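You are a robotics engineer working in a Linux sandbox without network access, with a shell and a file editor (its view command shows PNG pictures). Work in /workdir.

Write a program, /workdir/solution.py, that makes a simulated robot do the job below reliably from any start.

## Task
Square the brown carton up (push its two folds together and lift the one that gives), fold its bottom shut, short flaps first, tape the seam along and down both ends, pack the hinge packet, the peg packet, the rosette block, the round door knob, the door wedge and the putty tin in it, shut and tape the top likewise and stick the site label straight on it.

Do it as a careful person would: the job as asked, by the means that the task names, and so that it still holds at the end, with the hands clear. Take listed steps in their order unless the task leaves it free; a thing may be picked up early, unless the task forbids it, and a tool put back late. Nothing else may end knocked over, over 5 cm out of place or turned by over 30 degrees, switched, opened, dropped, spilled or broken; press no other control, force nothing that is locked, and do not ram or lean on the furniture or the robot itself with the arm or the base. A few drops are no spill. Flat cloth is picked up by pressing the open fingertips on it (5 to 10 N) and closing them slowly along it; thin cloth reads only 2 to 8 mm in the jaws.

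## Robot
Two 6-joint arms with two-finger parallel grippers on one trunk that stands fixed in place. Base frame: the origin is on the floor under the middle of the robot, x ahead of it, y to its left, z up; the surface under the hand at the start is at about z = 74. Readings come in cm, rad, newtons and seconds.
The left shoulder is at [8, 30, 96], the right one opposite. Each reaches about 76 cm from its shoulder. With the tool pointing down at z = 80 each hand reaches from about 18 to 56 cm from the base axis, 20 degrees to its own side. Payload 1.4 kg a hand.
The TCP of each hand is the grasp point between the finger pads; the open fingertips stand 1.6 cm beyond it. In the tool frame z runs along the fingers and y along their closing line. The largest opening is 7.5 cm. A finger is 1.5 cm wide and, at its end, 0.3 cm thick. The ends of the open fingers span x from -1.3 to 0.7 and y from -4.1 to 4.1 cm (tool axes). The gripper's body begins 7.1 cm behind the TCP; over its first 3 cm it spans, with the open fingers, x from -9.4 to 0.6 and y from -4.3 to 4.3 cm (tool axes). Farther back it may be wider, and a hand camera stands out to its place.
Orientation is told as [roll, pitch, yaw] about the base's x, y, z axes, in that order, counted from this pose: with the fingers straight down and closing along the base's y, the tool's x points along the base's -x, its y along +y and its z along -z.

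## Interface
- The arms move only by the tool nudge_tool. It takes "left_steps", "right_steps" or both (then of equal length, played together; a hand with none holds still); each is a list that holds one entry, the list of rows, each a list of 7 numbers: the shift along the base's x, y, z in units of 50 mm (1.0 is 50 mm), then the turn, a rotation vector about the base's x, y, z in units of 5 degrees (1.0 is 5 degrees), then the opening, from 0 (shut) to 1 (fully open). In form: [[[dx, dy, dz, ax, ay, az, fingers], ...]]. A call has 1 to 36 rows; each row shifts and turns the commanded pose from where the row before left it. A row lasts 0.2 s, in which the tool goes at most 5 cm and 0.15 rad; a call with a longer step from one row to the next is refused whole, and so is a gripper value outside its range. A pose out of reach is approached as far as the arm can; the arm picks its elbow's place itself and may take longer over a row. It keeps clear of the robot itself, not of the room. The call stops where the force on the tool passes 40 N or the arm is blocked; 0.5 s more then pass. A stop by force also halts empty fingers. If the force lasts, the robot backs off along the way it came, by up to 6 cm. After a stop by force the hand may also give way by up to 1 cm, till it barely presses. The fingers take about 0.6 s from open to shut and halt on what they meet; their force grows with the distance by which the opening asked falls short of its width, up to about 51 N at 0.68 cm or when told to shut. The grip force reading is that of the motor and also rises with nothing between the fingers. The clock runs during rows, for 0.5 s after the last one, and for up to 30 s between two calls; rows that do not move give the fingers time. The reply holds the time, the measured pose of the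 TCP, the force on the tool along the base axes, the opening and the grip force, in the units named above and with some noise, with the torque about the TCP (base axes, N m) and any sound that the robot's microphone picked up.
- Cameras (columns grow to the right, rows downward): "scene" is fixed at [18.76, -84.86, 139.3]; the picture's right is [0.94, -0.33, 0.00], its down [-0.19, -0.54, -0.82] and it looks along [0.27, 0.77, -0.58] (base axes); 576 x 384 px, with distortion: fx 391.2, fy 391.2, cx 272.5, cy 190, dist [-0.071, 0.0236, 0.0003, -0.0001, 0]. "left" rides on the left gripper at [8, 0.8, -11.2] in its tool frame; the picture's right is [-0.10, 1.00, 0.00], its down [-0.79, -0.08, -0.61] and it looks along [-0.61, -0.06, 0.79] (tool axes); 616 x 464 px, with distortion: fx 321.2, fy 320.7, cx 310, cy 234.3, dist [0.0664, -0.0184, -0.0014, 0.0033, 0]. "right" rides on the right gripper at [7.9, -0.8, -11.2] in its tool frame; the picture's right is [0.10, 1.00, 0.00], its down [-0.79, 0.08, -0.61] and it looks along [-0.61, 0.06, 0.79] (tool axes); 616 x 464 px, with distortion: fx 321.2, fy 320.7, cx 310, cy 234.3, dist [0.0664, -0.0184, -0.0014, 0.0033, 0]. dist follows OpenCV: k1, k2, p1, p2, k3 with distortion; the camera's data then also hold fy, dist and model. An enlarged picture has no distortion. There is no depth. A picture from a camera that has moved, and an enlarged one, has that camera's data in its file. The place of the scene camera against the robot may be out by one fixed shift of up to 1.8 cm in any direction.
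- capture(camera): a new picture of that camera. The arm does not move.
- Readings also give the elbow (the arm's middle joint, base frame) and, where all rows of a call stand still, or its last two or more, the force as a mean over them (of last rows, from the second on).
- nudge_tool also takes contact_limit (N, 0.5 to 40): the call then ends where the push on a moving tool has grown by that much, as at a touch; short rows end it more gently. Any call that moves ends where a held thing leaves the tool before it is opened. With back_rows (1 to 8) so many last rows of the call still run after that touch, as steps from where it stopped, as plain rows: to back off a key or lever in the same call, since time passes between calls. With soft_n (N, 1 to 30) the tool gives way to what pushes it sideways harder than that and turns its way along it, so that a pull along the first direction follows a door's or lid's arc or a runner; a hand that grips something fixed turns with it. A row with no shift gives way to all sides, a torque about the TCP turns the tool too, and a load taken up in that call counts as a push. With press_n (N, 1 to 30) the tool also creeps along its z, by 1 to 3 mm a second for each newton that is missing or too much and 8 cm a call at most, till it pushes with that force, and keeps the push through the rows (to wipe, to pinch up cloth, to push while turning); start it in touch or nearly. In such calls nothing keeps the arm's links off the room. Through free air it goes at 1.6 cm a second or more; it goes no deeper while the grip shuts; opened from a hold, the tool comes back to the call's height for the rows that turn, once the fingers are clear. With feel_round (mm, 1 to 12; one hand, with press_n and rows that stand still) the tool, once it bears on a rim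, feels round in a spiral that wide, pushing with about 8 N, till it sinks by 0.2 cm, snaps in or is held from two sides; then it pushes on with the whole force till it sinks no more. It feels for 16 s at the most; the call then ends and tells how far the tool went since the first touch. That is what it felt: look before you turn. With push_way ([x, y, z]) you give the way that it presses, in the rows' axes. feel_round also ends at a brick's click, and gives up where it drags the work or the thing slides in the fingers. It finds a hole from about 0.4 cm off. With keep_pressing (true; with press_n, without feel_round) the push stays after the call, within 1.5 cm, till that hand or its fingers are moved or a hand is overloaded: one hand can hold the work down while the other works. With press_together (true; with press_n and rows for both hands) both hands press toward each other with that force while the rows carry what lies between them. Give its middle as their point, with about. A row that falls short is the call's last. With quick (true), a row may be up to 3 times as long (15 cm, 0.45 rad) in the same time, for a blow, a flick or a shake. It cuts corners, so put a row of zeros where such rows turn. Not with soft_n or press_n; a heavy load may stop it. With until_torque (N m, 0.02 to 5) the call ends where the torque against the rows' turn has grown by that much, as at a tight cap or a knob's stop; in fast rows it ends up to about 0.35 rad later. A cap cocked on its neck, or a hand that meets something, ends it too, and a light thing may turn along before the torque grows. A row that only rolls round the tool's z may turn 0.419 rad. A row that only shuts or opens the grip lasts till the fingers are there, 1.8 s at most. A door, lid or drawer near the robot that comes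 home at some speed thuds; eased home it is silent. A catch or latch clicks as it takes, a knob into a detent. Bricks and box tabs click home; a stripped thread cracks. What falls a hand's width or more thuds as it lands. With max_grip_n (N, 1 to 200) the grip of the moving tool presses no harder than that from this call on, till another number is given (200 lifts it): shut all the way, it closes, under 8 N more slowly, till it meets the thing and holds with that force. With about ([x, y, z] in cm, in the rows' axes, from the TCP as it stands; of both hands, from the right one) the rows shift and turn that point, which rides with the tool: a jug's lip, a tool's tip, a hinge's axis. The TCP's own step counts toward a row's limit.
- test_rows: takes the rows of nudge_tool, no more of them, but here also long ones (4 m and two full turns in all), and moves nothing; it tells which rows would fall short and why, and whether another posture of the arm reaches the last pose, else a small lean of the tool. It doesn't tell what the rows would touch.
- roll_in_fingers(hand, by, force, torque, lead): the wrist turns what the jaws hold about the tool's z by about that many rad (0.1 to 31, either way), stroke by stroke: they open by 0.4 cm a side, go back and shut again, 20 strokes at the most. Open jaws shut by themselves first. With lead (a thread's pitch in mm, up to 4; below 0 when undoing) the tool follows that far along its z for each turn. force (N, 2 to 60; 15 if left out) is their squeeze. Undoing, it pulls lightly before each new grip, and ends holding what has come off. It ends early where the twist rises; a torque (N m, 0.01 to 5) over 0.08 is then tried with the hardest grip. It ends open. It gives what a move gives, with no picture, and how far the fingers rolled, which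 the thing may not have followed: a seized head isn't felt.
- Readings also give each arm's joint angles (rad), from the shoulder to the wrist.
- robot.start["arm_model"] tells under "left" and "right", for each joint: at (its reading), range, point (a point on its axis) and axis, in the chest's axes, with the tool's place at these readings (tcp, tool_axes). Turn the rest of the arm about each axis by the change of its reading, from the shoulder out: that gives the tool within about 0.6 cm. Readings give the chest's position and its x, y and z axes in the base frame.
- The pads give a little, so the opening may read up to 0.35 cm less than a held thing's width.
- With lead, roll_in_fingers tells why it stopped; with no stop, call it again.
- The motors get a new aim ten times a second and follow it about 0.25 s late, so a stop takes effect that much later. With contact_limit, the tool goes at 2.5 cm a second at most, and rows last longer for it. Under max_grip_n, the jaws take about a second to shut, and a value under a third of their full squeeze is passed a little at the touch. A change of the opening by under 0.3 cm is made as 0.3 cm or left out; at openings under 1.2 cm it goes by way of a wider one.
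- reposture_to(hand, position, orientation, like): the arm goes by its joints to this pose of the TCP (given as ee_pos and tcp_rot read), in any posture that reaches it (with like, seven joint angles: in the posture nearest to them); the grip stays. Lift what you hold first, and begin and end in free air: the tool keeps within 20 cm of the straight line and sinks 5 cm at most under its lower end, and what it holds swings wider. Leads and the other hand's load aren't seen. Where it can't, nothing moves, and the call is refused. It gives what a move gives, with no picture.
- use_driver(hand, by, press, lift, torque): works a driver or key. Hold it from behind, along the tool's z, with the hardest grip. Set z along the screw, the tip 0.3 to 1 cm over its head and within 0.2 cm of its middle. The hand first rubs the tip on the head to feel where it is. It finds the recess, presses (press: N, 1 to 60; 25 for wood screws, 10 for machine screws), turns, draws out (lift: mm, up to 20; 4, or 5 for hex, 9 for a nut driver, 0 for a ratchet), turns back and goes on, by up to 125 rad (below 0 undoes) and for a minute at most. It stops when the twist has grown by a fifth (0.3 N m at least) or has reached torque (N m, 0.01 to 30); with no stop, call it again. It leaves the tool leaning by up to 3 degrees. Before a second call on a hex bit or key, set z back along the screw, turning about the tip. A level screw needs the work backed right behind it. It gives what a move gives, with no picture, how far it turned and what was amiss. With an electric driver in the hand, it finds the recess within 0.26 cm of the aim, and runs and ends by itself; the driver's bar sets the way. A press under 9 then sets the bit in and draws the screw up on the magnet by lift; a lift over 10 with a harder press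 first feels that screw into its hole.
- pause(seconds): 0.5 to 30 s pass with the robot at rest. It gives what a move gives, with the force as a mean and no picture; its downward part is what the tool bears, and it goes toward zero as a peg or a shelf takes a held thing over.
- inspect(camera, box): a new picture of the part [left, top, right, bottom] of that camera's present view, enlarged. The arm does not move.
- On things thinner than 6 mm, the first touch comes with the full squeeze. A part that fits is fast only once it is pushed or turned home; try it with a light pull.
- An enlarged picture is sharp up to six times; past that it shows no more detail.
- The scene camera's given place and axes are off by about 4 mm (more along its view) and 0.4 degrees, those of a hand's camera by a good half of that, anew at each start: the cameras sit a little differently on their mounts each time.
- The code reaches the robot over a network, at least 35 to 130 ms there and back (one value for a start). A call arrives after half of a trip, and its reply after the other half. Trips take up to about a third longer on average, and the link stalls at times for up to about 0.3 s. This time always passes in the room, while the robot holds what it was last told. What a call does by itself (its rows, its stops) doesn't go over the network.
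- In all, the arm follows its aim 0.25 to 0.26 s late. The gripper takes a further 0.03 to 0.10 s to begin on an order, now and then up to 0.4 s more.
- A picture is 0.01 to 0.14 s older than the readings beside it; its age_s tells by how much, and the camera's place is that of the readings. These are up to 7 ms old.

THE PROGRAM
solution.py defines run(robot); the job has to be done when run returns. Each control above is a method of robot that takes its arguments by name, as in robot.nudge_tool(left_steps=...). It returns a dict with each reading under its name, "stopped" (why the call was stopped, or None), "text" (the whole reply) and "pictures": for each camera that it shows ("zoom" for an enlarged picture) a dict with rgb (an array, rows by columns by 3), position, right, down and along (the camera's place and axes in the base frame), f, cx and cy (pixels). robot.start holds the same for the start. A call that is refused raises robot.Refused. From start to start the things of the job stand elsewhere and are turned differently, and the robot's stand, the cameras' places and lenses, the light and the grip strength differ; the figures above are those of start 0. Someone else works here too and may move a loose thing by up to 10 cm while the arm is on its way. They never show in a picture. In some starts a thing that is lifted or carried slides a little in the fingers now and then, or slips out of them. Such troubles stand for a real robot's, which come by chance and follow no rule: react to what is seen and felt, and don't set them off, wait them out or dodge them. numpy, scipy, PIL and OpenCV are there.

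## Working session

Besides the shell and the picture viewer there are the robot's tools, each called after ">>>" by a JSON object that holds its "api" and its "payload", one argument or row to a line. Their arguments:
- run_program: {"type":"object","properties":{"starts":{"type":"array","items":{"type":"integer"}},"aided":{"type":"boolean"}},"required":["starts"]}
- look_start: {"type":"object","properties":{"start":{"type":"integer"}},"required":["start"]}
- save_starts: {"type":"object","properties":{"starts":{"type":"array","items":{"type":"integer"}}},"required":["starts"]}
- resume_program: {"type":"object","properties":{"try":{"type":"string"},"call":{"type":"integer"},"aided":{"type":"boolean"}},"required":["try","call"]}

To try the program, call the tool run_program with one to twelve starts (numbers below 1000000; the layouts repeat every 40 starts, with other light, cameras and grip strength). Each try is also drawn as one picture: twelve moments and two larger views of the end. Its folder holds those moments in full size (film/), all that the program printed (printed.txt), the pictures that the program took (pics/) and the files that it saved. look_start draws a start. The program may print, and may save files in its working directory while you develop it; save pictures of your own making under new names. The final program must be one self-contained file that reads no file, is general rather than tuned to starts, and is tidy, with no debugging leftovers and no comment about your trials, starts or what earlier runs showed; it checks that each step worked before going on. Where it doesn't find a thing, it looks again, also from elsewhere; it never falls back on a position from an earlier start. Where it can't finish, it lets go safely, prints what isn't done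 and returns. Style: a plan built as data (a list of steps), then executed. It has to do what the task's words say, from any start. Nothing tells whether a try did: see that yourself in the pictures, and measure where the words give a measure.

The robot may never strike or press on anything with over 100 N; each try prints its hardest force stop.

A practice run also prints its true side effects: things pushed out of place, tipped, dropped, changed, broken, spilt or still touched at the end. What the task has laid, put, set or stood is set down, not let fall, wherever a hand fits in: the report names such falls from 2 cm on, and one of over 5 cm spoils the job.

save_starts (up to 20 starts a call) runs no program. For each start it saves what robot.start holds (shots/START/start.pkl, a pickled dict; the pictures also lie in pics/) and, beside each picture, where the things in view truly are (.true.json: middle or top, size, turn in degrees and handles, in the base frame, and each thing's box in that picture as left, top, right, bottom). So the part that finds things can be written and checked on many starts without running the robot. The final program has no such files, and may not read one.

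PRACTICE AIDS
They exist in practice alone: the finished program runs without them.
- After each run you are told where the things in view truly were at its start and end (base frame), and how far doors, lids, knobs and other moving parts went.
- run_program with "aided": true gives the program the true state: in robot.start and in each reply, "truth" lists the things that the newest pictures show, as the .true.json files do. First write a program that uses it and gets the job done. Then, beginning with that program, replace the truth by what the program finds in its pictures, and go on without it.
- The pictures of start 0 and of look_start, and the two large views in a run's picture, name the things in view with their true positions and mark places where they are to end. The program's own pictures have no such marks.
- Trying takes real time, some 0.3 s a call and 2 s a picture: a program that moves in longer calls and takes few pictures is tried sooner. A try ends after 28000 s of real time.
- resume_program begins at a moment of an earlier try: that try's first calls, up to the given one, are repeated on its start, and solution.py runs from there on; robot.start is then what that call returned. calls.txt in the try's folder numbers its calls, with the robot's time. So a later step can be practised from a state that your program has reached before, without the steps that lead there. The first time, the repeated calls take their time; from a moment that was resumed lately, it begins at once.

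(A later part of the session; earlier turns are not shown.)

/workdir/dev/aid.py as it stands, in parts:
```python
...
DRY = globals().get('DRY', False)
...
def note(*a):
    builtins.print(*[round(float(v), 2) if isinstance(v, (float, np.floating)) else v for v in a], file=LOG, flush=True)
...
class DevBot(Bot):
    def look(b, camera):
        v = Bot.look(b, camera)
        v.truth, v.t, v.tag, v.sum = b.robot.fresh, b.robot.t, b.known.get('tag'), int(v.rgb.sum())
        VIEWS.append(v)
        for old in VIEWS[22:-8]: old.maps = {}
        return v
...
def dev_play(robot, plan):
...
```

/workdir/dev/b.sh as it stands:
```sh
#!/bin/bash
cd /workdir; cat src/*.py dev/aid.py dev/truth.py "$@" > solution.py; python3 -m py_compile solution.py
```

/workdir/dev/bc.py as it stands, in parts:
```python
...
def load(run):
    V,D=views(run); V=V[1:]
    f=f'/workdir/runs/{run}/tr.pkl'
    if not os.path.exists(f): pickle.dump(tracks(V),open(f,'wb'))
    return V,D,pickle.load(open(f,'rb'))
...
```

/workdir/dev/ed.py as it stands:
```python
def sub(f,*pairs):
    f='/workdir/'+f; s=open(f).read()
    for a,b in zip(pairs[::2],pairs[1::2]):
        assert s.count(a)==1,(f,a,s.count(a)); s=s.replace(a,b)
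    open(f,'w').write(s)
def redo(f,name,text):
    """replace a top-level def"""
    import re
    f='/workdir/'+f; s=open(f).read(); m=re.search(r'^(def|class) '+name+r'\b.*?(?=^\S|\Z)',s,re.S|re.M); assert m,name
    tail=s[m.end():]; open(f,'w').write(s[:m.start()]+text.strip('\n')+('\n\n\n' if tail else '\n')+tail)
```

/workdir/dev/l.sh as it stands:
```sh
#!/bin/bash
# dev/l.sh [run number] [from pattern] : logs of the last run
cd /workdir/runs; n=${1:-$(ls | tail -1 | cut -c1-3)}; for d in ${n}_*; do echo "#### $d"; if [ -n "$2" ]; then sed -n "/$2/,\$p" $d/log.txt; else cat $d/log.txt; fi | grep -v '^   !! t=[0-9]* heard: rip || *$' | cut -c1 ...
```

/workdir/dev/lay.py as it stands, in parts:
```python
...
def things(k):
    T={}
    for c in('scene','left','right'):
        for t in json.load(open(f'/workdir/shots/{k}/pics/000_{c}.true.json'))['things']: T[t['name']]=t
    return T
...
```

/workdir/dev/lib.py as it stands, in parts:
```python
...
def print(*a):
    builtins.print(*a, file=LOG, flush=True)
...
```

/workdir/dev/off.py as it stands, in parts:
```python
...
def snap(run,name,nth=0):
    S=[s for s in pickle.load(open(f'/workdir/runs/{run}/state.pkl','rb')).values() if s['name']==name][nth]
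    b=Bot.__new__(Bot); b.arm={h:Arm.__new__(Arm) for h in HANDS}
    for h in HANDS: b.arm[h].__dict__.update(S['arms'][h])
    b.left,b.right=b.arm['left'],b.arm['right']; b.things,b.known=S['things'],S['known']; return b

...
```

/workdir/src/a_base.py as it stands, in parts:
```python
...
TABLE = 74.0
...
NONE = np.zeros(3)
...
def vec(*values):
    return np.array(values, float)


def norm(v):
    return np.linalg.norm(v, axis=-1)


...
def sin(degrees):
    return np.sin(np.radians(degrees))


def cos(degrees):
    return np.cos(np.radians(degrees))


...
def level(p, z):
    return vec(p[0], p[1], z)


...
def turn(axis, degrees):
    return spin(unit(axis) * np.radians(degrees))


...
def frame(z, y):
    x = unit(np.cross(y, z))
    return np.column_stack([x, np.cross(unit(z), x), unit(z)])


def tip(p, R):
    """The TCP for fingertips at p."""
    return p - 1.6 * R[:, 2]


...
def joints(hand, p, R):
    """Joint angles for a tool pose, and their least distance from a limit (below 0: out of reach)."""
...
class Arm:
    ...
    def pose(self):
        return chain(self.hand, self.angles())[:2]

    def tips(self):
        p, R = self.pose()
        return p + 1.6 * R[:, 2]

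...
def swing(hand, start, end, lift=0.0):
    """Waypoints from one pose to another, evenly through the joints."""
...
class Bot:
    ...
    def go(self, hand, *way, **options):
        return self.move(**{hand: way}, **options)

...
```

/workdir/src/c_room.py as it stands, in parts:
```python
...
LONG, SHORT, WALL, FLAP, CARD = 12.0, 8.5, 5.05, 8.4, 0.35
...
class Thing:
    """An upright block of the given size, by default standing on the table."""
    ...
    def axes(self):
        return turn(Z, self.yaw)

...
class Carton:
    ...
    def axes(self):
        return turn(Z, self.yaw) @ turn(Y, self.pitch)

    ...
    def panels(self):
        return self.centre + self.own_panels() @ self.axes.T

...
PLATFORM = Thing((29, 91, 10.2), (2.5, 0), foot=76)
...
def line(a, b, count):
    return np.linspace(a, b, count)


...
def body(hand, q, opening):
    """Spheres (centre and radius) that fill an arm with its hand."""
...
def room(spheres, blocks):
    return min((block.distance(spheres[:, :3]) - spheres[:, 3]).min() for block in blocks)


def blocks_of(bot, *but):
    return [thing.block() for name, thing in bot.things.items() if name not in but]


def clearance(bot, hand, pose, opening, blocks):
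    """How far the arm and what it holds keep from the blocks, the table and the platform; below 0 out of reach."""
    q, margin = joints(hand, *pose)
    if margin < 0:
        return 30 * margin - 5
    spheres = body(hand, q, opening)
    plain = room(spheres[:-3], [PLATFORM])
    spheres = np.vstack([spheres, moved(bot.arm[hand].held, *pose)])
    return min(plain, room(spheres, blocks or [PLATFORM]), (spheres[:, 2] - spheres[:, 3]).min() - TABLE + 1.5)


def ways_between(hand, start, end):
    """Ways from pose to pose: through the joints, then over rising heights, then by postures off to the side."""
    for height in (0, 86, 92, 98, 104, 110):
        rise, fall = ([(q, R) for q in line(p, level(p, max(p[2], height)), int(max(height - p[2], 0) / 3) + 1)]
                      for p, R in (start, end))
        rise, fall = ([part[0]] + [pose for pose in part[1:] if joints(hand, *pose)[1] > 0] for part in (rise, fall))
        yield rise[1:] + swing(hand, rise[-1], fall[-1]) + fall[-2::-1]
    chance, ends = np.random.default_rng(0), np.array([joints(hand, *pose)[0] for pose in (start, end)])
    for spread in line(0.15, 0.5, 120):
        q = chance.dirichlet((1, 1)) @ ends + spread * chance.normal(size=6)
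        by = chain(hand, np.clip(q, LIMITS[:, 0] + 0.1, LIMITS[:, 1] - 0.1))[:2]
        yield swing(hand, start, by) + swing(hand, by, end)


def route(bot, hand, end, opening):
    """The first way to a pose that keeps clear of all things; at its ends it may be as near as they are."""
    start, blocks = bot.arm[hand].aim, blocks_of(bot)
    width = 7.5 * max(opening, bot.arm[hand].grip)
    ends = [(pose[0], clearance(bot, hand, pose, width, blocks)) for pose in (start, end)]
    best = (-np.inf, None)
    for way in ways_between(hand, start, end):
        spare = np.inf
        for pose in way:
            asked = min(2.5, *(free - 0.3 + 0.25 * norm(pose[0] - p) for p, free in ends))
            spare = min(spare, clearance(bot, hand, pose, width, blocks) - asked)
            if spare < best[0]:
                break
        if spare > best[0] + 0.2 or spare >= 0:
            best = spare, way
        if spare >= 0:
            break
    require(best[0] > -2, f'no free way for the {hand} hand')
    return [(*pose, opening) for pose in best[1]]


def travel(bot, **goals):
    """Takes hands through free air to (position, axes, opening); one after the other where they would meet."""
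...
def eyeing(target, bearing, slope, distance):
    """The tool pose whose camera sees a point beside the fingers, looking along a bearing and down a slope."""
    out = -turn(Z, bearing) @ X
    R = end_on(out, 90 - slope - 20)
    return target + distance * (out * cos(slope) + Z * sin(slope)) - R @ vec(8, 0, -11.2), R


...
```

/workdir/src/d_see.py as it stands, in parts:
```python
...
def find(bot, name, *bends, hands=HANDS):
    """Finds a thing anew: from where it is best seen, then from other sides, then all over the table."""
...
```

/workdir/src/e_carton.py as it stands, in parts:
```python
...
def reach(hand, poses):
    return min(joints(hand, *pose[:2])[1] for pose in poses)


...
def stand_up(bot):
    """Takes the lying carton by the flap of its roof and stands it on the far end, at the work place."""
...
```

```bash
cd /workdir && cat > tmp/su.py <<'E'
import sys; sys.path.insert(0,'dev')
from off import *
b=snap('086_start3','square_up')
box=b.things['carton']; print(vars(box))
P=box.panels()
def pd(S):
    out=[]
    for k,q in enumerate(P):
        u,v=q[1]-q[0],q[3]-q[0]; a=np.clip((S[:,:3]-q[0])@u/(u@u),0,1); c=np.clip((S[:,:3]-q[0])@v/(v@v),0,1)
        d=norm(S[:,:3]-(q[0]+a[:,None]*u+c[:,None]*v))-S[:,3]-CARD/2; out.append((round(d.min(),1),k,int(d.argmin())))
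    return min(out)
class Stop(Exception): pass
def mv(left=None,right=None,**k):
    p0=b.left.aim
    for w in left:
        R=w[1] if len(w)>1 and w[1] is not None else p0[1]
        for p in ([w[0]] if len(left)>1 else line(p0[0],w[0],5)):
            q,m=joints('left',p,R); print(p.round(1),round(m,2),np.degrees(q).round(),pd(body('left',q,5.25)))
        p0=(w[0],R)
    b.left.aim=p0
    if len(left)==1: raise Stop
b.move=mv; b.regain=lambda:None
try: stand_up(b)
except Stop: pass
E
python3 tmp/su.py
```

```text
{'place': array([46.13,  8.94, 74.  ]), 'yaw': -5.902668705591201, 'pitch': -90, 'skew': -20.74798330292979, 'upper': array([ 1.31,  0.09, -1.05, -1.17]), 'lower': array([0., 0., 0., 0.])}
[ 33.   28.6 104.9] 0.26 [ -7. -11. 100.  73.  62. -61.] (14.7, 7, 12)
[ 34.4  27.8 103.5] 0.38 [ -5. -12. 105.  66.  61. -62.] (12.8, 7, 12)
[ 35.6  26.8 102.1] 0.5 [ -3. -12. 109.  59.  61. -63.] (11.0, 7, 12)
[ 36.6  25.8 100.7] 0.62 [ -1. -13. 114.  52.  61. -64.] (9.3, 7, 12)
[37.4 24.6 99.4] 0.74 [  1. -13. 118.  45.  61. -65.] (7.7, 7, 12)
[38.  23.5 98.2] 0.86 [  4. -13. 122.  38.  61. -65.] (6.0, 7, 12)
[38.4 22.2 97. ] 0.84 [  6. -14. 127.  31.  61. -66.] (4.4, 7, 12)
[38.7 21.  96. ] 0.76 [  8. -14. 131.  25.  61. -67.] (2.8, 7, 12)
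[38.7 19.8 94.9] 0.68 [ 10. -15. 136.  18.  61. -68.] (1.4, 7, 12)
[38.5 18.6 94. ] 0.61 [ 12. -15. 140.  11.  61. -69.] (0.4, 7, 12)
[38.1 17.4 93.2] 0.53 [ 14. -15. 144.   4.  61. -70.] (-0.4, 7, 12)
[37.6 16.2 92.5] 0.45 [ 16. -16. 149.  -3.  61. -71.] (-0.4, 7, 14)
[36.8 15.2 91.9] 0.38 [ 18. -16. 153. -10.  60. -72.] (-0.6, 7, 15)
[35.9 14.2 91.4] 0.3 [ 20. -17. 158. -16.  60. -73.] (0.0, 7, 15)
[34.8 13.3 91. ] 0.22 [ 22. -17. 162. -23.  60. -74.] (0.8, 7, 15)
[33.5 12.6 90.7] 0.14 [ 24. -17. 166. -30.  60. -75.] (1.0, 7, 0)
[32.1 12.  90.5] 0.07 [ 26. -18. 171. -37.  60. -76.] (0.9, 7, 0)
[30.6 11.5 90.5] -0.01 [ 28. -18. 175. -44.  60. -77.] (1.0, 7, 0)
[30.6 11.5 90.5] -0.01 [ 28. -18. 175. -44.  60. -77.] (1.0, 7, 0)
[31.8 11.4 90.5] 0.03 [ 27. -14. 173. -45.  59. -77.] (1.1, 7, 0)
[33.  11.3 90.5] 0.07 [ 25. -11. 171. -46.  57. -78.] (1.1, 7, 0)
[34.2 11.1 90.5] 0.11 [ 24.  -7. 168. -47.  56. -78.] (1.1, 7, 0)
[35.4 11.  90.5] 0.15 [ 23.  -5. 166. -47.  55. -79.] (1.1, 7, 25)
```

```bash
cd /workdir && python3 - <<'E'
import sys; sys.path.insert(0,'dev')
from ed import *
sub('src/c_room.py',
"def clearance(bot, hand, pose, opening, blocks):","def clearance(bot, hand, pose, opening, blocks, least=0.0):",
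"    if margin < 0:\n        return 30 * margin - 5","    if margin < least:\n        return 30 * margin - 5",
"    ends = [(pose[0], clearance(bot, hand, pose, width, blocks)) for pose in (start, end)]\n",
"    least = min(0.01, reach(hand, (start, end))) - 0.01\n    ends = [(pose[0], clearance(bot, hand, pose, width, blocks, least)) for pose in (start, end)]\n",
"clearance(bot, hand, pose, width, blocks) - asked)","clearance(bot, hand, pose, width, blocks, least) - asked)",
"        yield rise[1:] + swing(hand, rise[-1], fall[-1]) + fall[-2::-1]\n",
"        yield rise[1:] + swing(hand, rise[-1], fall[-1]) + fall[-2::-1]\n")
E
python3 tmp/su.py | tail -22 | cut -c1-80
cat > tmp/lb.py <<'E'
import sys; sys.path.insert(0,'dev')
from off import *
F=[]
for k in range(20):
    T={}
    for f in glob.glob(f'shots/{k}/pics/*.true.json'):
        for t in json.load(open(f))['things']: T[t['name']]=t
    if 'site label' in T: l=T['site label']; F.append((k,vec(*l['centre']),l['yaw']+90))
print(T['site label'])
def tool(yaw,tau,beta,s): 
    G=turn(Z,yaw)@turn(Y,tau); return frame(G@vec(cos(beta),sin(beta),0),s*G@Z)
def sc(p,R,blocks,op):
    q,m=joints('right',p,R)
    B=body('right',q,op); return min(m*10,room(B[:-3],[PLATFORM]),room(B[24:],blocks),(B[:,2]-B[:,3]).min()-TABLE)
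for k,c,yaw in F:
    body_=Thing((12,11.8,7.5),c+2.6*turn(Z,yaw)@X,yaw); e=c-4.2*turn(Z,yaw)@X; out=[]
    for s in (1,-1):
      for tau in (0,15,30,45):
        ok=[beta for beta in range(-90,91,15) if beta*s<=15 and min(sc(tip(e-b*turn(Z,yaw)@X,tool(yaw,tau,beta,s)),tool(yaw,tau,beta,s),[body_],3) for b in (0,3))>.7]
        out.append(f'{s:+}/{tau}:'+(f'{ok[0]}..{ok[-1]}' if ok else '-'))
    print(k,c[:2],round(yaw),' '.join(out))
for x in (39,45):
  for side in (-4,4):
    c=vec(x,-5,79.4); box=Thing((17.7,24.7,10.8),c); e=c+vec(side,-4.2,6.2); out=[]
    for s in (1,-1):
      for tau in (15,30,45):
        ok=[beta for beta in range(-90,91,15) if sc(tip(e,tool(90,tau,beta,s)),tool(90,tau,beta,s),[box],1.5)>.7]
        out.append(f'{s:+}/{tau}:'+(f'{ok[0]}..{ok[-1]}' if ok else '-'))
    print(x,side,' '.join(out))
E
python3 tmp/lb.py
```

```text
{'place': array([46.13,  8.94, 74.  ]), 'yaw': -5.902668705591201, 'pitch': -90,
[ 32.5  28.2 105.4] 0.26 [ -6. -13. 101.  73.  61. -61.] (14.9, 7, 12)
[ 33.3  26.9 104.4] 0.38 [ -3. -15. 106.  66.  61. -62.] (13.3, 7, 12)
[ 34.   25.6 103.5] 0.5 [ -0. -18. 111.  59.  61. -64.] (11.7, 7, 12)
[ 34.5  24.2 102.7] 0.61 [  3. -20. 116.  52.  61. -65.] (10.2, 7, 12)
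[ 34.9  22.7 101.9] 0.73 [  5. -22. 121.  46.  61. -66.] (8.9, 7, 12)
[ 35.   21.2 101.2] 0.84 [  8. -25. 127.  39.  61. -68.] (7.7, 7, 12)
[ 35.   19.6 100.6] 0.75 [ 11. -27. 132.  32.  61. -69.] (6.9, 7, 12)
[ 34.8  18.1 100. ] 0.66 [ 14. -29. 137.  25.  61. -70.] (6.2, 7, 12)
[34.3 16.6 99.5] 0.58 [ 17. -31. 142.  19.  60. -71.] (5.6, 7, 12)
[33.7 15.2 99. ] 0.49 [ 20. -34. 147.  12.  60. -73.] (5.1, 7, 12)
[32.8 13.9 98.6] 0.4 [ 23. -36. 152.   5.  60. -74.] (4.7, 7, 12)
[31.8 12.6 98.3] 0.31 [ 25. -38. 157.  -2.  60. -75.] (4.5, 7, 12)
[30.6 11.5 98. ] 0.22 [ 28. -41. 162.  -8.  60. -77.] (4.5, 7, 12)
[30.6 11.5 94.2] 0.09 [ 28. -33. 169. -23.  60. -77.] (2.2, 7, 12)
[30.6 11.5 90.5] -0.01 [ 28. -18. 175. -44.  60. -77.] (1.0, 7, 0)
[30.6 11.5 90.5] -0.01 [ 28. -18. 175. -44.  60. -77.] (1.0, 7, 0)
[31.8 11.4 90.5] 0.03 [ 27. -14. 173. -45.  59. -77.] (1.1, 7, 0)
[33.  11.3 90.5] 0.07 [ 25. -11. 171. -46.  57. -78.] (1.1, 7, 0)
[34.2 11.1 90.5] 0.11 [ 24.  -7. 168. -47.  56. -78.] (1.1, 7, 0)
[35.4 11.  90.5] 0.15 [ 23.  -5. 166. -47.  55. -79.] (1.1, 7, 25)Traceback (most recent call last):
  File "/workdir/tmp/lb.py", line 9, in <module>
    print(T['site label'])
          ~^^^^^^^^^^^^^^
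KeyError: 'site label'
```

```bash
cd /workdir && sed -i "s/^print(T\['site label'\])/print(l)/" tmp/lb.py && python3 tmp/lb.py
```

```text
{'name': 'site label', 'centre': [50.0, -38.0, 81.5], 'size': [7.6, 11.4, 0.0], 'yaw': -69.0, 'tilt': 0, 'foot_top_z': [81.4, 81.6]}
0 [ 42. -50.] 0 +1/0:- +1/15:15..15 +1/30:-30..15 +1/45:-75..15 -1/0:- -1/15:- -1/30:- -1/45:-15..-15
1 [ 51.7 -48.6] -21 +1/0:- +1/15:-45..-45 +1/30:-45..15 +1/45:-45..15 -1/0:- -1/15:45..45 -1/30:-15..45 -1/45:-15..30
2 [ 52. -35.] 0 +1/0:- +1/15:-60..-60 +1/30:-45..15 +1/45:-45..15 -1/0:- -1/15:- -1/30:-15..30 -1/45:-15..30
3 [ 32.2 -43.7] -15 +1/0:- +1/15:- +1/30:- +1/45:- -1/0:- -1/15:- -1/30:- -1/45:-
4 [ 42. -45.] 0 +1/0:- +1/15:15..15 +1/30:-75..15 +1/45:-75..15 -1/0:- -1/15:- -1/30:- -1/45:-15..-15
5 [ 41.3 -31.4] -3 +1/0:- +1/15:- +1/30:- +1/45:-30..15 -1/0:- -1/15:- -1/30:- -1/45:-15..30
6 [ 48.9 -44.7] 24 +1/0:- +1/15:-15..15 +1/30:-45..15 +1/45:-60..15 -1/0:- -1/15:- -1/30:- -1/45:-
7 [ 37. -30.] 0 +1/0:- +1/15:- +1/30:- +1/45:- -1/0:- -1/15:- -1/30:- -1/45:-
8 [ 47.9 -48.6] 8 +1/0:- +1/15:0..15 +1/30:-30..15 +1/45:-75..15 -1/0:- -1/15:- -1/30:-15..-15 -1/45:-
9 [ 63.  -31.9] -7 +1/0:- +1/15:-45..15 +1/30:-30..15 +1/45:-30..15 -1/0:- -1/15:-15..60 -1/30:-15..60 -1/45:-15..60
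11 [ 36.6 -39.1] 8 +1/0:- +1/15:- +1/30:15..15 +1/45:0..15 -1/0:- -1/15:- -1/30:- -1/45:-
12 [ 48.4 -47.3] -4 +1/0:- +1/15:15..15 +1/30:-75..15 +1/45:-75..15 -1/0:- -1/15:- -1/30:-15..0 -1/45:-15..0
13 [ 44.7 -53.1] -21 +1/0:- +1/15:- +1/30:-60..15 +1/45:-60..15 -1/0:- -1/15:- -1/30:-15..15 -1/45:-15..15
14 [ 30.2 -48.5] 6 +1/0:- +1/15:- +1/30:15..15 +1/45:-15..15 -1/0:- -1/15:- -1/30:- -1/45:-
15 [ 47.7 -38.8] 6 +1/0:- +1/15:15..15 +1/30:-60..15 +1/45:-60..15 -1/0:- -1/15:- -1/30:-15..0 -1/45:-15..0
16 [ 46.  -42.1] -13 +1/0:- +1/15:- +1/30:-45..15 +1/45:-45..15 -1/0:- -1/15:- -1/30:-15..30 -1/45:-15..30
17 [ 33.2 -46.9] -32 +1/0:- +1/15:- +1/30:- +1/45:- -1/0:- -1/15:- -1/30:- -1/45:-15..-15
18 [ 50. -38.] 21 +1/0:- +1/15:0..15 +1/30:-30..15 +1/45:-75..15 -1/0:- -1/15:- -1/30:-15..-15 -1/45:-
39 -4 +1/15:- +1/30:-15..0 +1/45:-60..15 -1/15:- -1/30:- -1/45:-
39 4 +1/15:- +1/30:-15..0 +1/45:-45..15 -1/15:- -1/30:- -1/45:-
45 -4 +1/15:- +1/30:-15..0 +1/45:-60..15 -1/15:- -1/30:- -1/45:-
45 4 +1/15:- +1/30:-15..0 +1/45:-45..0 -1/15:- -1/30:- -1/45:-
```

```bash
cd /workdir && cat >> tmp/lb.py <<'E'
print()
for k,c,yaw in F:
    body_=Thing((12,11.8,7.5),c+2.6*turn(Z,yaw)@X,yaw); e=c-4.2*turn(Z,yaw)@X; out=[]
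    for beta in (-45,-30,-15,0,15):
        out.append((beta,next((tau for tau in range(15,85,5) if min(sc(tip(e-b*turn(Z,yaw)@X,tool(yaw,tau,beta,1)),tool(yaw,tau,beta,1),[body_],2.5) for b in (0,2))>.3),None)))
    print(k,c[:2],round(yaw),out)
E
python3 tmp/lb.py | tail -18; cat src/d_fit.py | sed -n 1,139p
```

```text
0 [ 42. -50.] 0 [(-45, 35), (-30, 30), (-15, 20), (0, 15), (15, 15)]
1 [ 51.7 -48.6] -21 [(-45, 15), (-30, 20), (-15, 25), (0, 20), (15, 20)]
2 [ 52. -35.] 0 [(-45, 20), (-30, 25), (-15, 25), (0, 25), (15, 15)]
3 [ 32.2 -43.7] -15 [(-45, 55), (-30, 60), (-15, 60), (0, 60), (15, 60)]
4 [ 42. -45.] 0 [(-45, 40), (-30, 35), (-15, 25), (0, 20), (15, 15)]
5 [ 41.3 -31.4] -3 [(-45, None), (-30, 40), (-15, 45), (0, 45), (15, 30)]
6 [ 48.9 -44.7] 24 [(-45, 30), (-30, 20), (-15, 15), (0, 15), (15, 15)]
7 [ 37. -30.] 0 [(-45, None), (-30, 50), (-15, 55), (0, 55), (15, 45)]
8 [ 47.9 -48.6] 8 [(-45, 30), (-30, 25), (-15, 20), (0, 15), (15, 15)]
9 [ 63.  -31.9] -7 [(-45, 15), (-30, 15), (-15, 15), (0, 15), (15, 15)]
11 [ 36.6 -39.1] 8 [(-45, 60), (-30, 55), (-15, 45), (0, 35), (15, 30)]
12 [ 48.4 -47.3] -4 [(-45, 30), (-30, 30), (-15, 25), (0, 20), (15, 15)]
13 [ 44.7 -53.1] -21 [(-45, 25), (-30, 25), (-15, 25), (0, 25), (15, 20)]
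14 [ 30.2 -48.5] 6 [(-45, 75), (-30, 70), (-15, 45), (0, 35), (15, 30)]
15 [ 47.7 -38.8] 6 [(-45, 30), (-30, 30), (-15, 25), (0, 20), (15, 15)]
16 [ 46.  -42.1] -13 [(-45, 20), (-30, 30), (-15, 30), (0, 25), (15, 25)]
17 [ 33.2 -46.9] -32 [(-45, None), (-30, 50), (-15, 55), (0, 60), (15, 55)]
18 [ 50. -38.] 21 [(-45, 35), (-30, 25), (-15, 20), (0, 15), (15, 15)]


# ---------------------------------------------------------------- fitting shapes to pictures

# Each paint: its tones less those of the table, then how much its brightness, strength and hue may differ.
PAINTS = {'table': (-0.1, 0.001, 0, 0.45, 0.06, 0.07), 'card': (0.0, 0.092, -0.168, 1.1, 0.135, 0.06),
          'blue': (-0.15, -0.35, 0.45, 1.0, 0.35, 0.2), 'green': (-0.3, -0.42, -0.23, 1.0, 0.3, 0.17),
          'mahogany': (-0.3, 0.24, -0.16, 0.8, 0.13, 0.065), 'orange': (-0.3, 0.3, -0.62, 1.0, 0.3, 0.12),
          'pine': (0.3, 0.07, -0.16, 0.6, 0.1, 0.05), 'red': (-0.15, 0.65, -0.07, 1.0, 0.45, 0.13),
          'black': (-0.85, 0.01, 0.02, 0.5, 0.12, 0.12), 'white': (0.7, -0.07, 0.1, 0.35, 0.08, 0.08)}


def tones(rgb):
    """Brightness, redness and blueness of each pixel, on a scale of logarithms."""
    r, g, b = np.moveaxis(np.log(np.asarray(rgb, np.float32) + 6), -1, 0)
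    return np.stack([(r + g + b) / 3, r - g, b - g], -1)


def edge_field(view):
    """Each edge of a picture as a thin line of vectors that tell its strength and twice its direction."""
    image = cv2.GaussianBlur(tones(view.rgb) * np.float32([1, 2, 2]), (0, 0), 1.2)
    dx, dy = (np.int16(cv2.Sobel(image, -1, *order) * 500) for order in ((1, 0), (0, 1)))
    gx, gy = dx.astype(np.float32), dy.astype(np.float32)
    field = np.stack([(gy * gy - gx * gx).sum(-1), (-2 * gx * gy).sum(-1)], -1)
    faint = max(130.0, 2.5 * np.sqrt(np.median(norm(field)[view.free > 0])))
    lines = (cv2.Canny(dx, dy, 0.4 * faint, 0.6 * faint, L2gradient=True) > 0) & (view.free > 0)
    return np.float32(field / (norm(field) + faint ** 2)[..., None] * lines[..., None])


def likeness(tone, paint):
    """From -1 to 1: how well tones, counted from those of the table, suit a paint."""
    middle, leeway = np.reshape(PAINTS[paint], (2, 3))
    off = (tone - np.float32(middle)) @ np.float32(turn(X, heading(middle[1:])) / leeway)
    return 2 / (1 + (off ** 2).sum(-1) ** 2) - 1


def first_hit(eye, points, faces):
    """How far toward each point the line of sight gets before it meets a face (1: at the point)."""
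    rays, sides = points - eye, np.cross(faces - eye, np.roll(faces, -1, 1) - eye)
    within = (rays @ sides.reshape(-1, 3).T).reshape(len(rays), -1, 4)
    normals = np.cross(faces[:, 2] - faces[:, 0], faces[:, 3] - faces[:, 1])
    share = ((faces[:, 0] - eye) * normals).sum(-1) / (rays @ normals.T + 1e-9)
    return np.where(((within >= 0).all(-1) | (within <= 0).all(-1)) & (share > 0), share, np.inf).min(-1)


class Probe:
    """Short strokes on the edges of a thing and spots on its faces, with which pictures are tested for it."""

    def __init__(self, thing):
        faces, edges, paints = thing.shape()
        self.step = np.clip(norm(edges[:, 1] - edges[:, 0]).sum() / 300, 0.8, 2.0)
        counts = np.ceil(norm(edges[:, 1] - edges[:, 0]) / self.step).astype(int)
        self.edge = np.repeat(np.arange(len(edges)), counts)
        self.share = np.concatenate([(np.arange(n) + 0.5) / n for n in counts])[:, None]
        shares = (0.12, 0.5, 0.88) if len(faces) < 25 else (0.25, 0.75)
        self.blend = np.array([((1 - u) * (1 - v), u * (1 - v), u * v, (1 - u) * v) for u in shares for v in shares])
        self.paints = np.repeat(paints, len(self.blend))
        self.length = (norm(edges[:, 1] - edges[:, 0]) / np.maximum(counts, 1))[self.edge]

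    def points(self, thing):
        """The middles of the strokes, a point a little along each, and the spots."""
        faces, edges, _ = thing.shape()
        a, b = edges[self.edge].transpose(1, 0, 2)
        middles = a + (b - a) * self.share
        return np.vstack([middles, middles + (b - a) * 0.02, (self.blend @ faces).reshape(-1, 3)])

    def weights(self, thing, view, others):
        """How much each stroke and spot counts in a picture, and which strokes lie on the thing's outline."""
        faces, n = thing.shape()[0], len(self.edge)
        points = self.points(thing)
        rays = points - view.eye
        shown = first_hit(view.eye, points, np.vstack([faces, *others])) > 1 - 0.1 / norm(rays)
        shown &= view.sample(view.free, points[None])[0] > 0
        across = np.cross(points[n:2 * n] - points[:n], rays[:n])
        seen = norm(across) / (norm(points[n:2 * n] - points[:n]) * norm(rays[:n]) + 1e-9)
        across *= 0.5 / (norm(across)[:, None] + 1e-9)
        outline = np.any([np.isinf(first_hit(view.eye, points[:n] + s * across, faces)) for s in (1, -1)], 0)
        normals = np.repeat(np.cross(faces[:, 2] - faces[:, 0], faces[:, 3] - faces[:, 1]), len(self.blend), 0)
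        area = np.abs((normals * rays[2 * n:]).sum(-1)) / norm(rays[2 * n:])
        return shown[:n] * seen * self.length * np.where(outline, 1, 0.6), shown[2 * n:] * area * self.paints.astype(bool), outline

    def test(self, view, points, blur, strokes, spots):
        """For many placings of the points: how well each chosen stroke meets an edge and each spot its paint."""
        n, width = len(self.edge), max(0.9, blur * view.lens[0, 0] / norm(points[0].mean(0) - view.eye))
        pixels = np.nan_to_num(view.project(points[:, np.r_[strokes, strokes + n, spots + 2 * n]]), nan=-99).astype(np.float32)
        at, along, spot = np.split(pixels, [len(strokes), 2 * len(strokes)], 1)
        way = (along - at).view(np.complex64)[..., 0] ** 2
        field = view.blurred('edges', width, at) * 2.5 * width
        met = np.clip((field[..., 0] * way.real + field[..., 1] * way.imag) / (np.abs(way) + 1e-12), -0.3, 1)
        suited = np.zeros(spot.shape[:2])
        for paint in set(self.paints[spots]):
            suited[:, self.paints[spots] == paint] = view.blurred(paint, width, spot[:, self.paints[spots] == paint])
        return met, suited


class Merit(float):
    def __new__(cls, edges, paint, length):
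        merit = float.__new__(cls, min(edges - 0.22, (paint - 0.45) / 2, (length - 8) / 40) + 0.1 * (edges + paint - 1))
        merit.parts = np.round([edges, paint, length], 2)
        return merit


def fit(thing, views, spread, others=(), paint=1.0):
    """Shifts, turns and bends a thing, by about the given spreads, till it best suits the pictures.

    Returns it with its merit, which is above 0 where enough of its outline shows as edges and of its faces in their paint.
    """
    probe, chance, spread = Probe(thing), np.random.default_rng(1), np.r_[spread, np.zeros(8 - len(spread))]
    free, others = np.flatnonzero(spread), [other.shape()[0] for other in others]
    crowd = chance.normal(size=(2000, 8)) * spread * chance.choice([0.2, 0.5, 1], (2000, 1))
    best = crowd[0] = np.zeros(8)
    for blur in np.geomspace(np.clip(spread[0] / 3, 0.6, 1.6), 0.1, 13):
        now, change = thing.varied(best), crowd - best
        base = probe.points(now)
        terms, ways, unit_ = [np.ones(len(crowd))], [base], np.zeros(8)
        for k in free:
            if k < 2:
                terms, ways, unit_[k] = terms + [change[:, k]], ways + [0 * base + np.eye(3)[k]], 1
            else:
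                half, whole = (probe.points(now.varied(np.eye(8)[k] * angle)) - base for angle in (20, 40))
                sine, bow = np.tensordot(np.linalg.inv([[sin(a), 1 - cos(a)] for a in (20, 40)]), [half, whole], 1)
                terms, ways = terms + [sin(change[:, k]), 1 - cos(change[:, k])], ways + [sine, bow]
                unit_[k] = 90 / max(norm(sine).max(), 2.0)
        points = np.tensordot(np.float32(terms).T, np.float32(ways), 1)
        edges, faces, totals = np.zeros((len(crowd), 2)), np.zeros(len(crowd)), np.full(3, 1e-6)
        for view in views:
            on_edges, on_faces, outline = probe.weights(now, view, others)
            strokes, spots = np.flatnonzero(on_edges), np.flatnonzero(on_faces * paint)
            if len(strokes):
                met, suited = probe.test(view, points, blur, strokes, spots)
                weights = np.column_stack([on_edges, on_edges * outline])[strokes]
                edges, faces, totals = edges + met @ weights, faces + suited @ on_faces[spots], totals + [*weights.sum(0), on_faces.sum()]
        score = edges[:, 0] / totals[0] + paint * faces / totals[2] - 0.004 * ((crowd[:, free] / spread[free]) ** 2).sum(1)
        order = np.argsort(-score)
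        best, merit = crowd[order[0]], Merit(edges[order[0], 1] / totals[1], (1 + faces[order[0]] / totals[2]) / 2, totals[1])
        steps = chance.normal(size=(300, 8)) * (chance.random((300, 8)) < 0.55) * unit_ * blur * chance.choice([0.3, 0.8, 2], (300, 1))
        steps[:, 4:] += chance.normal(size=(300, 4)) * spread[4:] * (chance.random((300, 4)) < 0.08)
        crowd = np.vstack([crowd[order[:10]], crowd[order[np.int32(chance.exponential(40 * blur, 300)) % 300]] + steps])
    return thing.varied(best), merit
```

```bash
cd /workdir && cat > src/i_label.py <<'E'


# ---------------------------------------------------------------- the label

def label_grip(yaw, tilt, aside=0.0):
    """Tool axes for holding the end of a label that runs along a heading, with that end bent up by the tilt."""
    F = turn(Z, yaw) @ turn(Y, tilt)
    return frame(F @ vec(cos(aside), sin(aside), 0), F @ Z)


def lower_tip(p, R, opening):
    """The waypoint with the tip of the lower finger at p."""
    return tip(p + opening / 2 * R[:, 1], R), R, opening / 7.5


def take_label(bot, tilts=range(25, 70, 5)):
    """Slips a finger under the end of the label that stands out from the feeder, pinches it and peels the label off."""
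    def plan():
        feeder = bot.things['feeder']
        ahead = feeder.axes[:, 0]
        end = level(feeder.centre - 6.7 * ahead, TABLE + 7.5)

        def stages(tilt, aside):
            R, opening = label_grip(feeder.yaw, tilt, aside), 2.6 / cos(tilt)
            under = 1.5 * (cos(tilt) * ahead - sin(tilt) * Z) - 0.5 * cos(tilt) * Z
            return [lower_tip(end + offset, R, opening) for offset in (-1.5 * ahead + under[2] * Z, under, 1.5 * ahead + 0.2 * Z)]

        def merit(option):
            return min(0.8, *(clearance(bot, 'right', way[:2], 7.5 * way[2], []) for way in stages(*option)))

        way = stages(*max([(tilt, aside) for tilt in tilts for aside in (0, 15)], key=merit))
        return dict(right=(way[0][0] + 4 * Z - 2 * ahead, *way[0][1:])), way, ahead

    find(bot, 'feeder', hands=['right'])
    _, way, ahead = plan()
    travel(bot, **plan()[0])
    bot.known['target'] = 'feeder'
    bot.go('right', way[0], step=1.5, settle=2)
    spy_label(bot, 'before')
    bot.go('right', *way[1:], step=0.5, rest=1)
    spy_label(bot, 'under')
    p, R, opening = way[-1]
    bot.go('right', *[(p - 3.75 * opening * share * R[:, 1], R, opening * (1 - share)) for share in (0.25, 0.5, 0.75, 1)], rest=3)
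    spy_label(bot, 'pinched')
    p = bot.right.aim[0]
    bot.go('right', (p + 1.8 * ahead + 3.8 * Z,), step=0.6)
    spy_label(bot, 'half')
    bot.go('right', (p + 3.6 * ahead + 7.7 * Z,), (p + 3.6 * ahead + 13 * Z,), step=0.8)
    spy_label(bot, 'off')
E
cat >> dev/truth.py <<'E'
def spy_label(bot, tag, box=None):
    if DRY: return
    P = bot.robot; p, R = bot.right.pose(); c = P.start['pictures']['scene']; d = p - vec(*c['position']); z = d @ vec(*c['along'])
    u, v = c['cx'] + c['f'] * (d @ vec(*c['right'])) / z, c['cy'] + c['f'] * (d @ vec(*c['down'])) / z; w = 14 * c['f'] / z
    try: P.inspect(camera='scene', box=[int(max(0, u - w)), int(max(0, v - w * .7)), int(min(575, u + w)), int(min(383, v + w * .7))])
    except Exception as e: note(e)
    P.capture(camera='right'); t = P.truth.get('site label'); tf = bot.known.get('tf', NONE)
    note(f'   <{tag}> t={P.t:.0f} tips', bot.right.tips().round(1), 'op', bot.right.opening, *(((turn(Z, tf[2]) @ vec(*t['centre']) + vec(*tf[:2], 0)).round(1), 'yaw', t['yaw'] + 90 + tf[2], 'tilt', t['tilt'], t['foot_top_z'], t['size'], '' if 'site label' in P.fresh else 'STALE') if t else ()))
E
cat > dev/x3.py <<'E'
FIRST = 0
def peek(bot):
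    p, R = bot.right.pose()
    travel(bot, right=(vec(36, -16, 97), label_grip(90, 30), 0))
    spy_label(bot, 'carried')
    travel(bot, left=(*eyeing(vec(36, -11, 94), -50, 25, 36), 1)); bot.look('left')
def run(robot): dev_play(robot, [(take_label,), (peek,)])
E
dev/b.sh dev/x3.py
```

```text
(no output)
```

>>> {"api": "resume_program", "payload": {
  "try": "082_start1",
  "call": 502,
  "aided": true
}}

```text
start 1: the program ran to its end; ended at 1143 s after 7 calls; force stops 0; side effects: none; picture: runs/087_start1/film.png
truly, at the start (base frame, cm): brown carton middle [51.4, 7.5, 74.2], turned -82.0 degrees; hinge packet middle [55.8, 35.1, 75.4], turned 174.0 degrees; brown carton inside top [47.0, 6.9, 82.8], turned -82.0 degrees; peg packet middle [41.8, 29.2, 75.7], turned 12.0 degrees; rosette block middle [58.8, 25.9, 75.2], turned -161.0 degrees; round door knob middle [71.4, 27.9, 75.9], turned -109.0 degrees; door wedge middle [66.3, 39.3, 75.5], turned -24.0 degrees; putty tin middle [47.2, 49.9, 75.7], turned 116.0 degrees; site label middle [51.7, -48.6, 81.5], turned -111.0 degrees; brown carton front bottom flap middle [42.1, 6.2, 74.2], turned to 0.0 degrees (shut 90.0, open 0.0); brown carton back bottom flap middle [44.5, -10.6, 75.2], turned to 0.0 degrees (shut 90.0, open 0.0); brown carton left bottom flap middle [42.0, 9.8, 74.9], turned to 0.0 degrees (shut 90.0, open 0.0); brown carton right bottom flap middle [45.4, -14.0, 74.5], turned to -0.0 degrees (shut 90.0, open 0.0); brown carton back wall middle [53.8, -9.3, 75.2], turned to 178.0 degrees (shut 90.0, open 0.0); brown carton left wall middle [50.9, 11.0, 74.9], turned to 2.0 degrees (shut 90.0, open 0.0); brown carton front top flap middle [60.7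, 8.8, 74.2], turned to 0.0 degrees (shut 90.0, open 0.0)
truly, at the end (base frame, cm): brown carton middle [58.7, 16.9, 79.2], turned -115.0 degrees; site label middle [51.7, -48.6, 81.5], turned -111.0 degrees; label feeder middle [54.2, -49.6, 77.7], turned -111.0 degrees; blue tape gun middle [41.1, -33.7, 76.9], turned 57.0 degrees; brown carton right top flap middle [47.3, 13.4, 83.6], turned to 93.6 degrees (shut 90.0, open 0.0); brown carton back top flap middle [46.7, 22.1, 84.3], turned to 90.2 degrees (shut 90.0, open 0.0); brown carton back wall middle [42.8, 24.0, 79.2], turned to 91.4 degrees (shut 90.0, open 0.0); brown carton right wall middle [45.6, 9.4, 79.2], turned to 88.6 degrees (shut 90.0, open 0.0); brown carton front top flap middle [54.8, 18.8, 84.3], turned to 90.1 degrees (shut 90.0, open 0.0); brown carton left top flap middle [54.2, 27.5, 83.9], turned to 89.9 degrees (shut 90.0, open 0.0); brown carton left wall middle [55.9, 31.5, 79.2], turned to 88.6 degrees (shut 90.0, open 0.0)
truly, parts that move: brown carton front bottom flap turns from 90 (shut) to 0 (open) degrees: 0 at the start, 0 to 0 on the way, 0 at the end; brown carton back bottom flap turns from 90 (shut) to 0 (open) degrees: 0 at the start, 0 to 0 on the way, 0 at the end; brown carton left bottom flap turns from 90 (shut) to 0 (open) degrees: 0 at the start, 0 to 0 on the way, 0 at the end; brown carton right bottom flap turns from 90 (shut) to 0 (open) degrees: -0 at the start, -0 to -0 on the way, -0 at the end; brown carton back wall turns from 90 (shut) to 0 (open) degrees: 178 at the start, 91.3 to 178 on the way, 91.4 at the end; brown carton left wall turns from 90 (shut) to 0 (open) degrees: 2 at the start, 2 to 88.7 on the way, 88.6 at the end; brown carton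 front top flap turns from 90 (shut) to 0 (open) degrees: 0 at the start, 0 to 90.3 on the way, 90.1 at the end; brown carton right top flap turns from 90 (shut) to 0 (open) degrees: 93.8 at the start, 93.6 to 93.8 on the way, 93.6 at the end
```

```bash
cd /workdir && W=200 dev/l.sh; ls runs/$(ls runs | tail -1)/pics/*.png | xargs -n1 basename | tr '\n' ' '
```

```text
#### 087_start1
resumed /workdir/runs/082_start1/index.pkl 1133.0 1.35 return_gun
   seen feeder [ 53.8 -48. ] -20 m=0.13[ 0.32  0.93 48.93] | err [0.2 0. ] 0
FAILED in 0 take_label t=1143 KeyError('scene') Traceback (most recent call last):
  File "solution.py", line 1993, in dev_play
    step(b, *args)
    ~~~~^^^^^^^^^^
  File "solution.py", line 1919, in take_label
    spy_label(bot, 'before')
    ~~~~~~~~~^^^^^^^^^^^^^^^
  File "solution.py", line 2084, in spy_label
    P = bot.robot; p, R = bot.right.pose(); c = P.start['pictures']['scene']; d = p - vec(*c['position']); z = d @ vec(*c['along'])
                                                ~~~~~~~~~~~~~~~~~~~^^^^^^^^^
KeyError: 'scene'
 | spy_label:2084 < take_label:1919
[fail] t=1143 l p=[ 31.1  15.1 103.5] dp=[ 0.8 -0.5  0.5] dR=[-1. -1.  1.] P=[-0.5  0.9  1.3] op=7.49 q=[ 26 -14 107  56  75 -24] lag=[ 0  1 -1 -1 -1 -1]
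[fail] t=1143 r p=[ 46.  -45.6  84.4] dp=[ 0.8 -0.7  2. ] dR=[-3. -4. -0.] P=[10.9 -0.5 -5.9] op=2.85 q=[-31  34 150 -74  80  85] lag=[ 1 -4 -1  5  3  0]
564_right.png 569_scene.png 
```

```bash
cd /workdir && python3 - <<'E'
import sys; sys.path.insert(0,'dev')
from ed import *
sub('dev/truth.py',"c = P.start['pictures']['scene'];","c = P.capture(camera='scene')['pictures']['scene'];")
sub('src/i_label.py',"7.5 * way[2], [])","7.5 * way[2], blocks_of(bot, 'feeder'))")
E
dev/b.sh dev/x3.py
```

```text
(no output)
```

>>> {"api": "resume_program", "payload": {
  "try": "086_start0",
  "call": 51,
  "aided": true
}}

```text
start 0: the program ran to its end; ended at 132 s after 31 calls; force stops 0; side effects: site label is still touched; picture: runs/088_start0/film.png
truly, at the start (base frame, cm): brown carton middle [43.5, 4.0, 74.2], turned -90.0 degrees; hinge packet middle [35.1, 28.1, 75.4], turned -179.0 degrees; brown carton inside top [39.0, 4.0, 82.8], turned -90.0 degrees; peg packet middle [32.9, 41.0, 75.7], turned -21.0 degrees; rosette block middle [62.6, 12.4, 75.2], turned -23.0 degrees; round door knob middle [46.6, 30.4, 75.9], turned 103.0 degrees; door wedge middle [59.4, 23.2, 75.5], turned -88.0 degrees; putty tin middle [63.4, 35.5, 75.7], turned -34.0 degrees; site label middle [42.0, -50.0, 81.5], turned -90.0 degrees; brown carton back bottom flap middle [34.1, -13.0, 75.2], turned to 0.0 degrees (shut 90.0, open 0.0); brown carton front bottom flap middle [34.1, 4.0, 74.2], turned to 0.0 degrees (shut 90.0, open 0.0); brown carton left bottom flap middle [34.5, 7.5, 74.9], turned to 0.0 degrees (shut 90.0, open 0.0); brown carton right bottom flap middle [34.5, -16.5, 74.5], turned to -0.0 degrees (shut 90.0, open 0.0); brown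 carton back wall middle [43.5, -13.0, 75.2], turned to 178.0 degrees (shut 90.0, open 0.0); brown carton left wall middle [43.5, 7.5, 74.9], turned to 2.0 degrees (shut 90.0, open 0.0); brown carton right wall middle [43.5, -16.5, 74.5], turned to 2.0 degrees (shut 90.0, open 0.0)
truly, at the end (base frame, cm): hinge packet middle [35.1, 28.1, 75.4], turned -179.0 degrees; peg packet middle [32.9, 41.0, 75.7], turned -21.0 degrees; rosette block middle [62.6, 12.4, 75.2], turned -23.0 degrees; round door knob middle [46.6, 30.4, 75.9], turned 103.0 degrees; putty tin middle [63.4, 35.5, 75.7], turned -34.0 degrees; site label middle [37.4, -12.0, 93.2], turned 0.0 degrees; brown carton back bottom flap middle [34.1, -13.0, 75.2], turned to 0.0 degrees (shut 90.0, open 0.0); brown carton right bottom flap middle [34.5, -16.5, 74.5], turned to -0.0 degrees (shut 90.0, open 0.0); brown carton back wall middle [43.5, -13.0, 75.2], turned to 178.0 degrees (shut 90.0, open 0.0); brown carton right wall middle [43.5, -16.5, 74.5], turned to 2.0 degrees (shut 90.0, open 0.0); brown carton back top flap middle [52.9, -13.0, 75.2], turned to 0.0 degrees (shut 90.0, open 0.0); brown carton right top flap middle [52.5, -16.5, 74.5], turned to -0.0 degrees (shut 90.0, open 0.0); brown carton front bottom flap middle [34.1, 4.0, 74.2], turned to 0.0 degrees (shut 90.0, open 0.0); brown carton left bottom flap middle [34.5, 7.5, 74.9], turned to 0.0 degrees (shut 90.0, open 0.0); brown carton left wall middle [43.5, 7.5, 74.9], turned to 2.0 degrees (shut 90.0, open 0.0); brown carton front top flap middle [52.9, 4.0, 74.2], turned to 0.0 degrees (shut 90.0, open 0.0)
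truly, parts that move: brown carton back bottom flap turns from 90 (shut) to 0 (open) degrees: 0 at the start, 0 to 0 on the way, 0 at the end; brown carton front bottom flap turns from 90 (shut) to 0 (open) degrees: 0 at the start, 0 to 0 on the way, 0 at the end; brown carton left bottom flap turns from 90 (shut) to 0 (open) degrees: 0 at the start, 0 to 0 on the way, 0 at the end; brown carton right bottom flap turns from 90 (shut) to 0 (open) degrees: -0 at the start, -0 to -0 on the way, -0 at the end; brown carton back wall turns from 90 (shut) to 0 (open) degrees: 178 at the start, 178 to 178 on the way, 178 at the end; brown carton left wall turns from 90 (shut) to 0 (open) degrees: 2 at the start, 2 to 2 on the way, 2 at the end; brown carton right wall turns from 90 (shut) to 0 (open) degrees: 2 at the start, 2 to 2 on the way, 2 at the end; brown carton back top flap turns from 90 (shut) to 0 (open) degrees: 0 at the start, 0 to 0 on the way, 0 at the end
```

```bash
cd /workdir && W=200 dev/l.sh; ls runs/$(ls runs | tail -1)/pics/*.png | xargs -n1 basename | tr '\n' ' '
```

```text
#### 088_start0
resumed /workdir/runs/086_start0/index.pkl 99.8 0.04 park_gun
   seen feeder [ 41.7 -49.9] 1 m=0.23[ 0.44  0.85 69.82] | err [ 0.2 -0.2] 1
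   <before> t=112 tips [ 34.2 -50.5  81.8] op 2.82 [ 40.4 -49.7  81.5] yaw 0.27 tilt 0 [81.4, 81.6] [7.6, 11.4, 0.0] 
   <under> t=115 tips [ 37.4 -50.4  83.3] op 2.82 [ 40.5 -49.7  82.2] yaw 0.27 tilt 0 [81.5, 82.9] [7.6, 11.4, 0.0] 
   <pinched> t=117 tips [ 36.8 -50.4  82.1] op 0.03 [ 40.6 -49.7  82.3] yaw 1.27 tilt 1 [81.5, 83.1] [7.6, 11.4, 0.0] 
   <half> t=120 tips [ 38.6 -50.4  85.8] op 0.03 [ 41.7 -49.9  84.1] yaw 1.27 tilt 29 [81.5, 86.7] [7.6, 11.4, 0.0] 
   <off> t=123 tips [ 40.5 -50.2  95.2] op 0.03 [ 42.7 -49.8  92.6] yaw 1.27 tilt 38 [89.3, 95.9] [7.6, 11.4, 0.0] 
== 0 take_label t=123.2 call=73 cpu=1
   <carried> t=128 tips [ 36.8 -14.6  95.9] op 0.03 [ 35.7 -11.8  93.2] yaw 90.27 tilt 45 [89.3, 97.1] [7.6, 11.4, 0.0] 
== 1 peek t=131.6 call=81 cpu=0
066_right.png 072_scene.png 073_zoom.png 074_right.png 076_scene.png 077_zoom.png 078_right.png 080_scene.png 081_zoom.png 082_right.png 084_scene.png 085_zoom.png 086_right.png 088_scene.png 089_zoom.png 090_right.png 092_scene.png 093_zoom.png 094_right.png 096_left.png 
```

```bash
cd /workdir && cat > tmp/mm.py <<'E'
import sys,glob,cv2,numpy as np
d=sorted(glob.glob('/workdir/runs/'+sys.argv[1]+'*'))[int(sys.argv[5]) if sys.argv[5:] else 0]; cols,w=int(sys.argv[3]),int(sys.argv[4]); F=[]
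for p in sys.argv[2].split(','): F+=sorted(glob.glob(f'{d}/pics/*{p}*.png'))
I=[cv2.resize(cv2.imread(f),(w,w*3//4),interpolation=cv2.INTER_AREA) for f in F]
for i,f in zip(I,F): cv2.putText(i,f.split('/')[-1][:-4],(3,14),0,.45,(0,255,255))
I+=[I[0]*0]*(-len(I)%cols); cv2.imwrite('/workdir/tmp/m.png',np.vstack([np.hstack(I[i:i+cols]) for i in range(0,len(I),cols)]))
E
python3 tmp/mm.py 088 zoom,066_r,074_r,082_r,090_r,094_r,096_l 4 380
```

```text
(no output)
```

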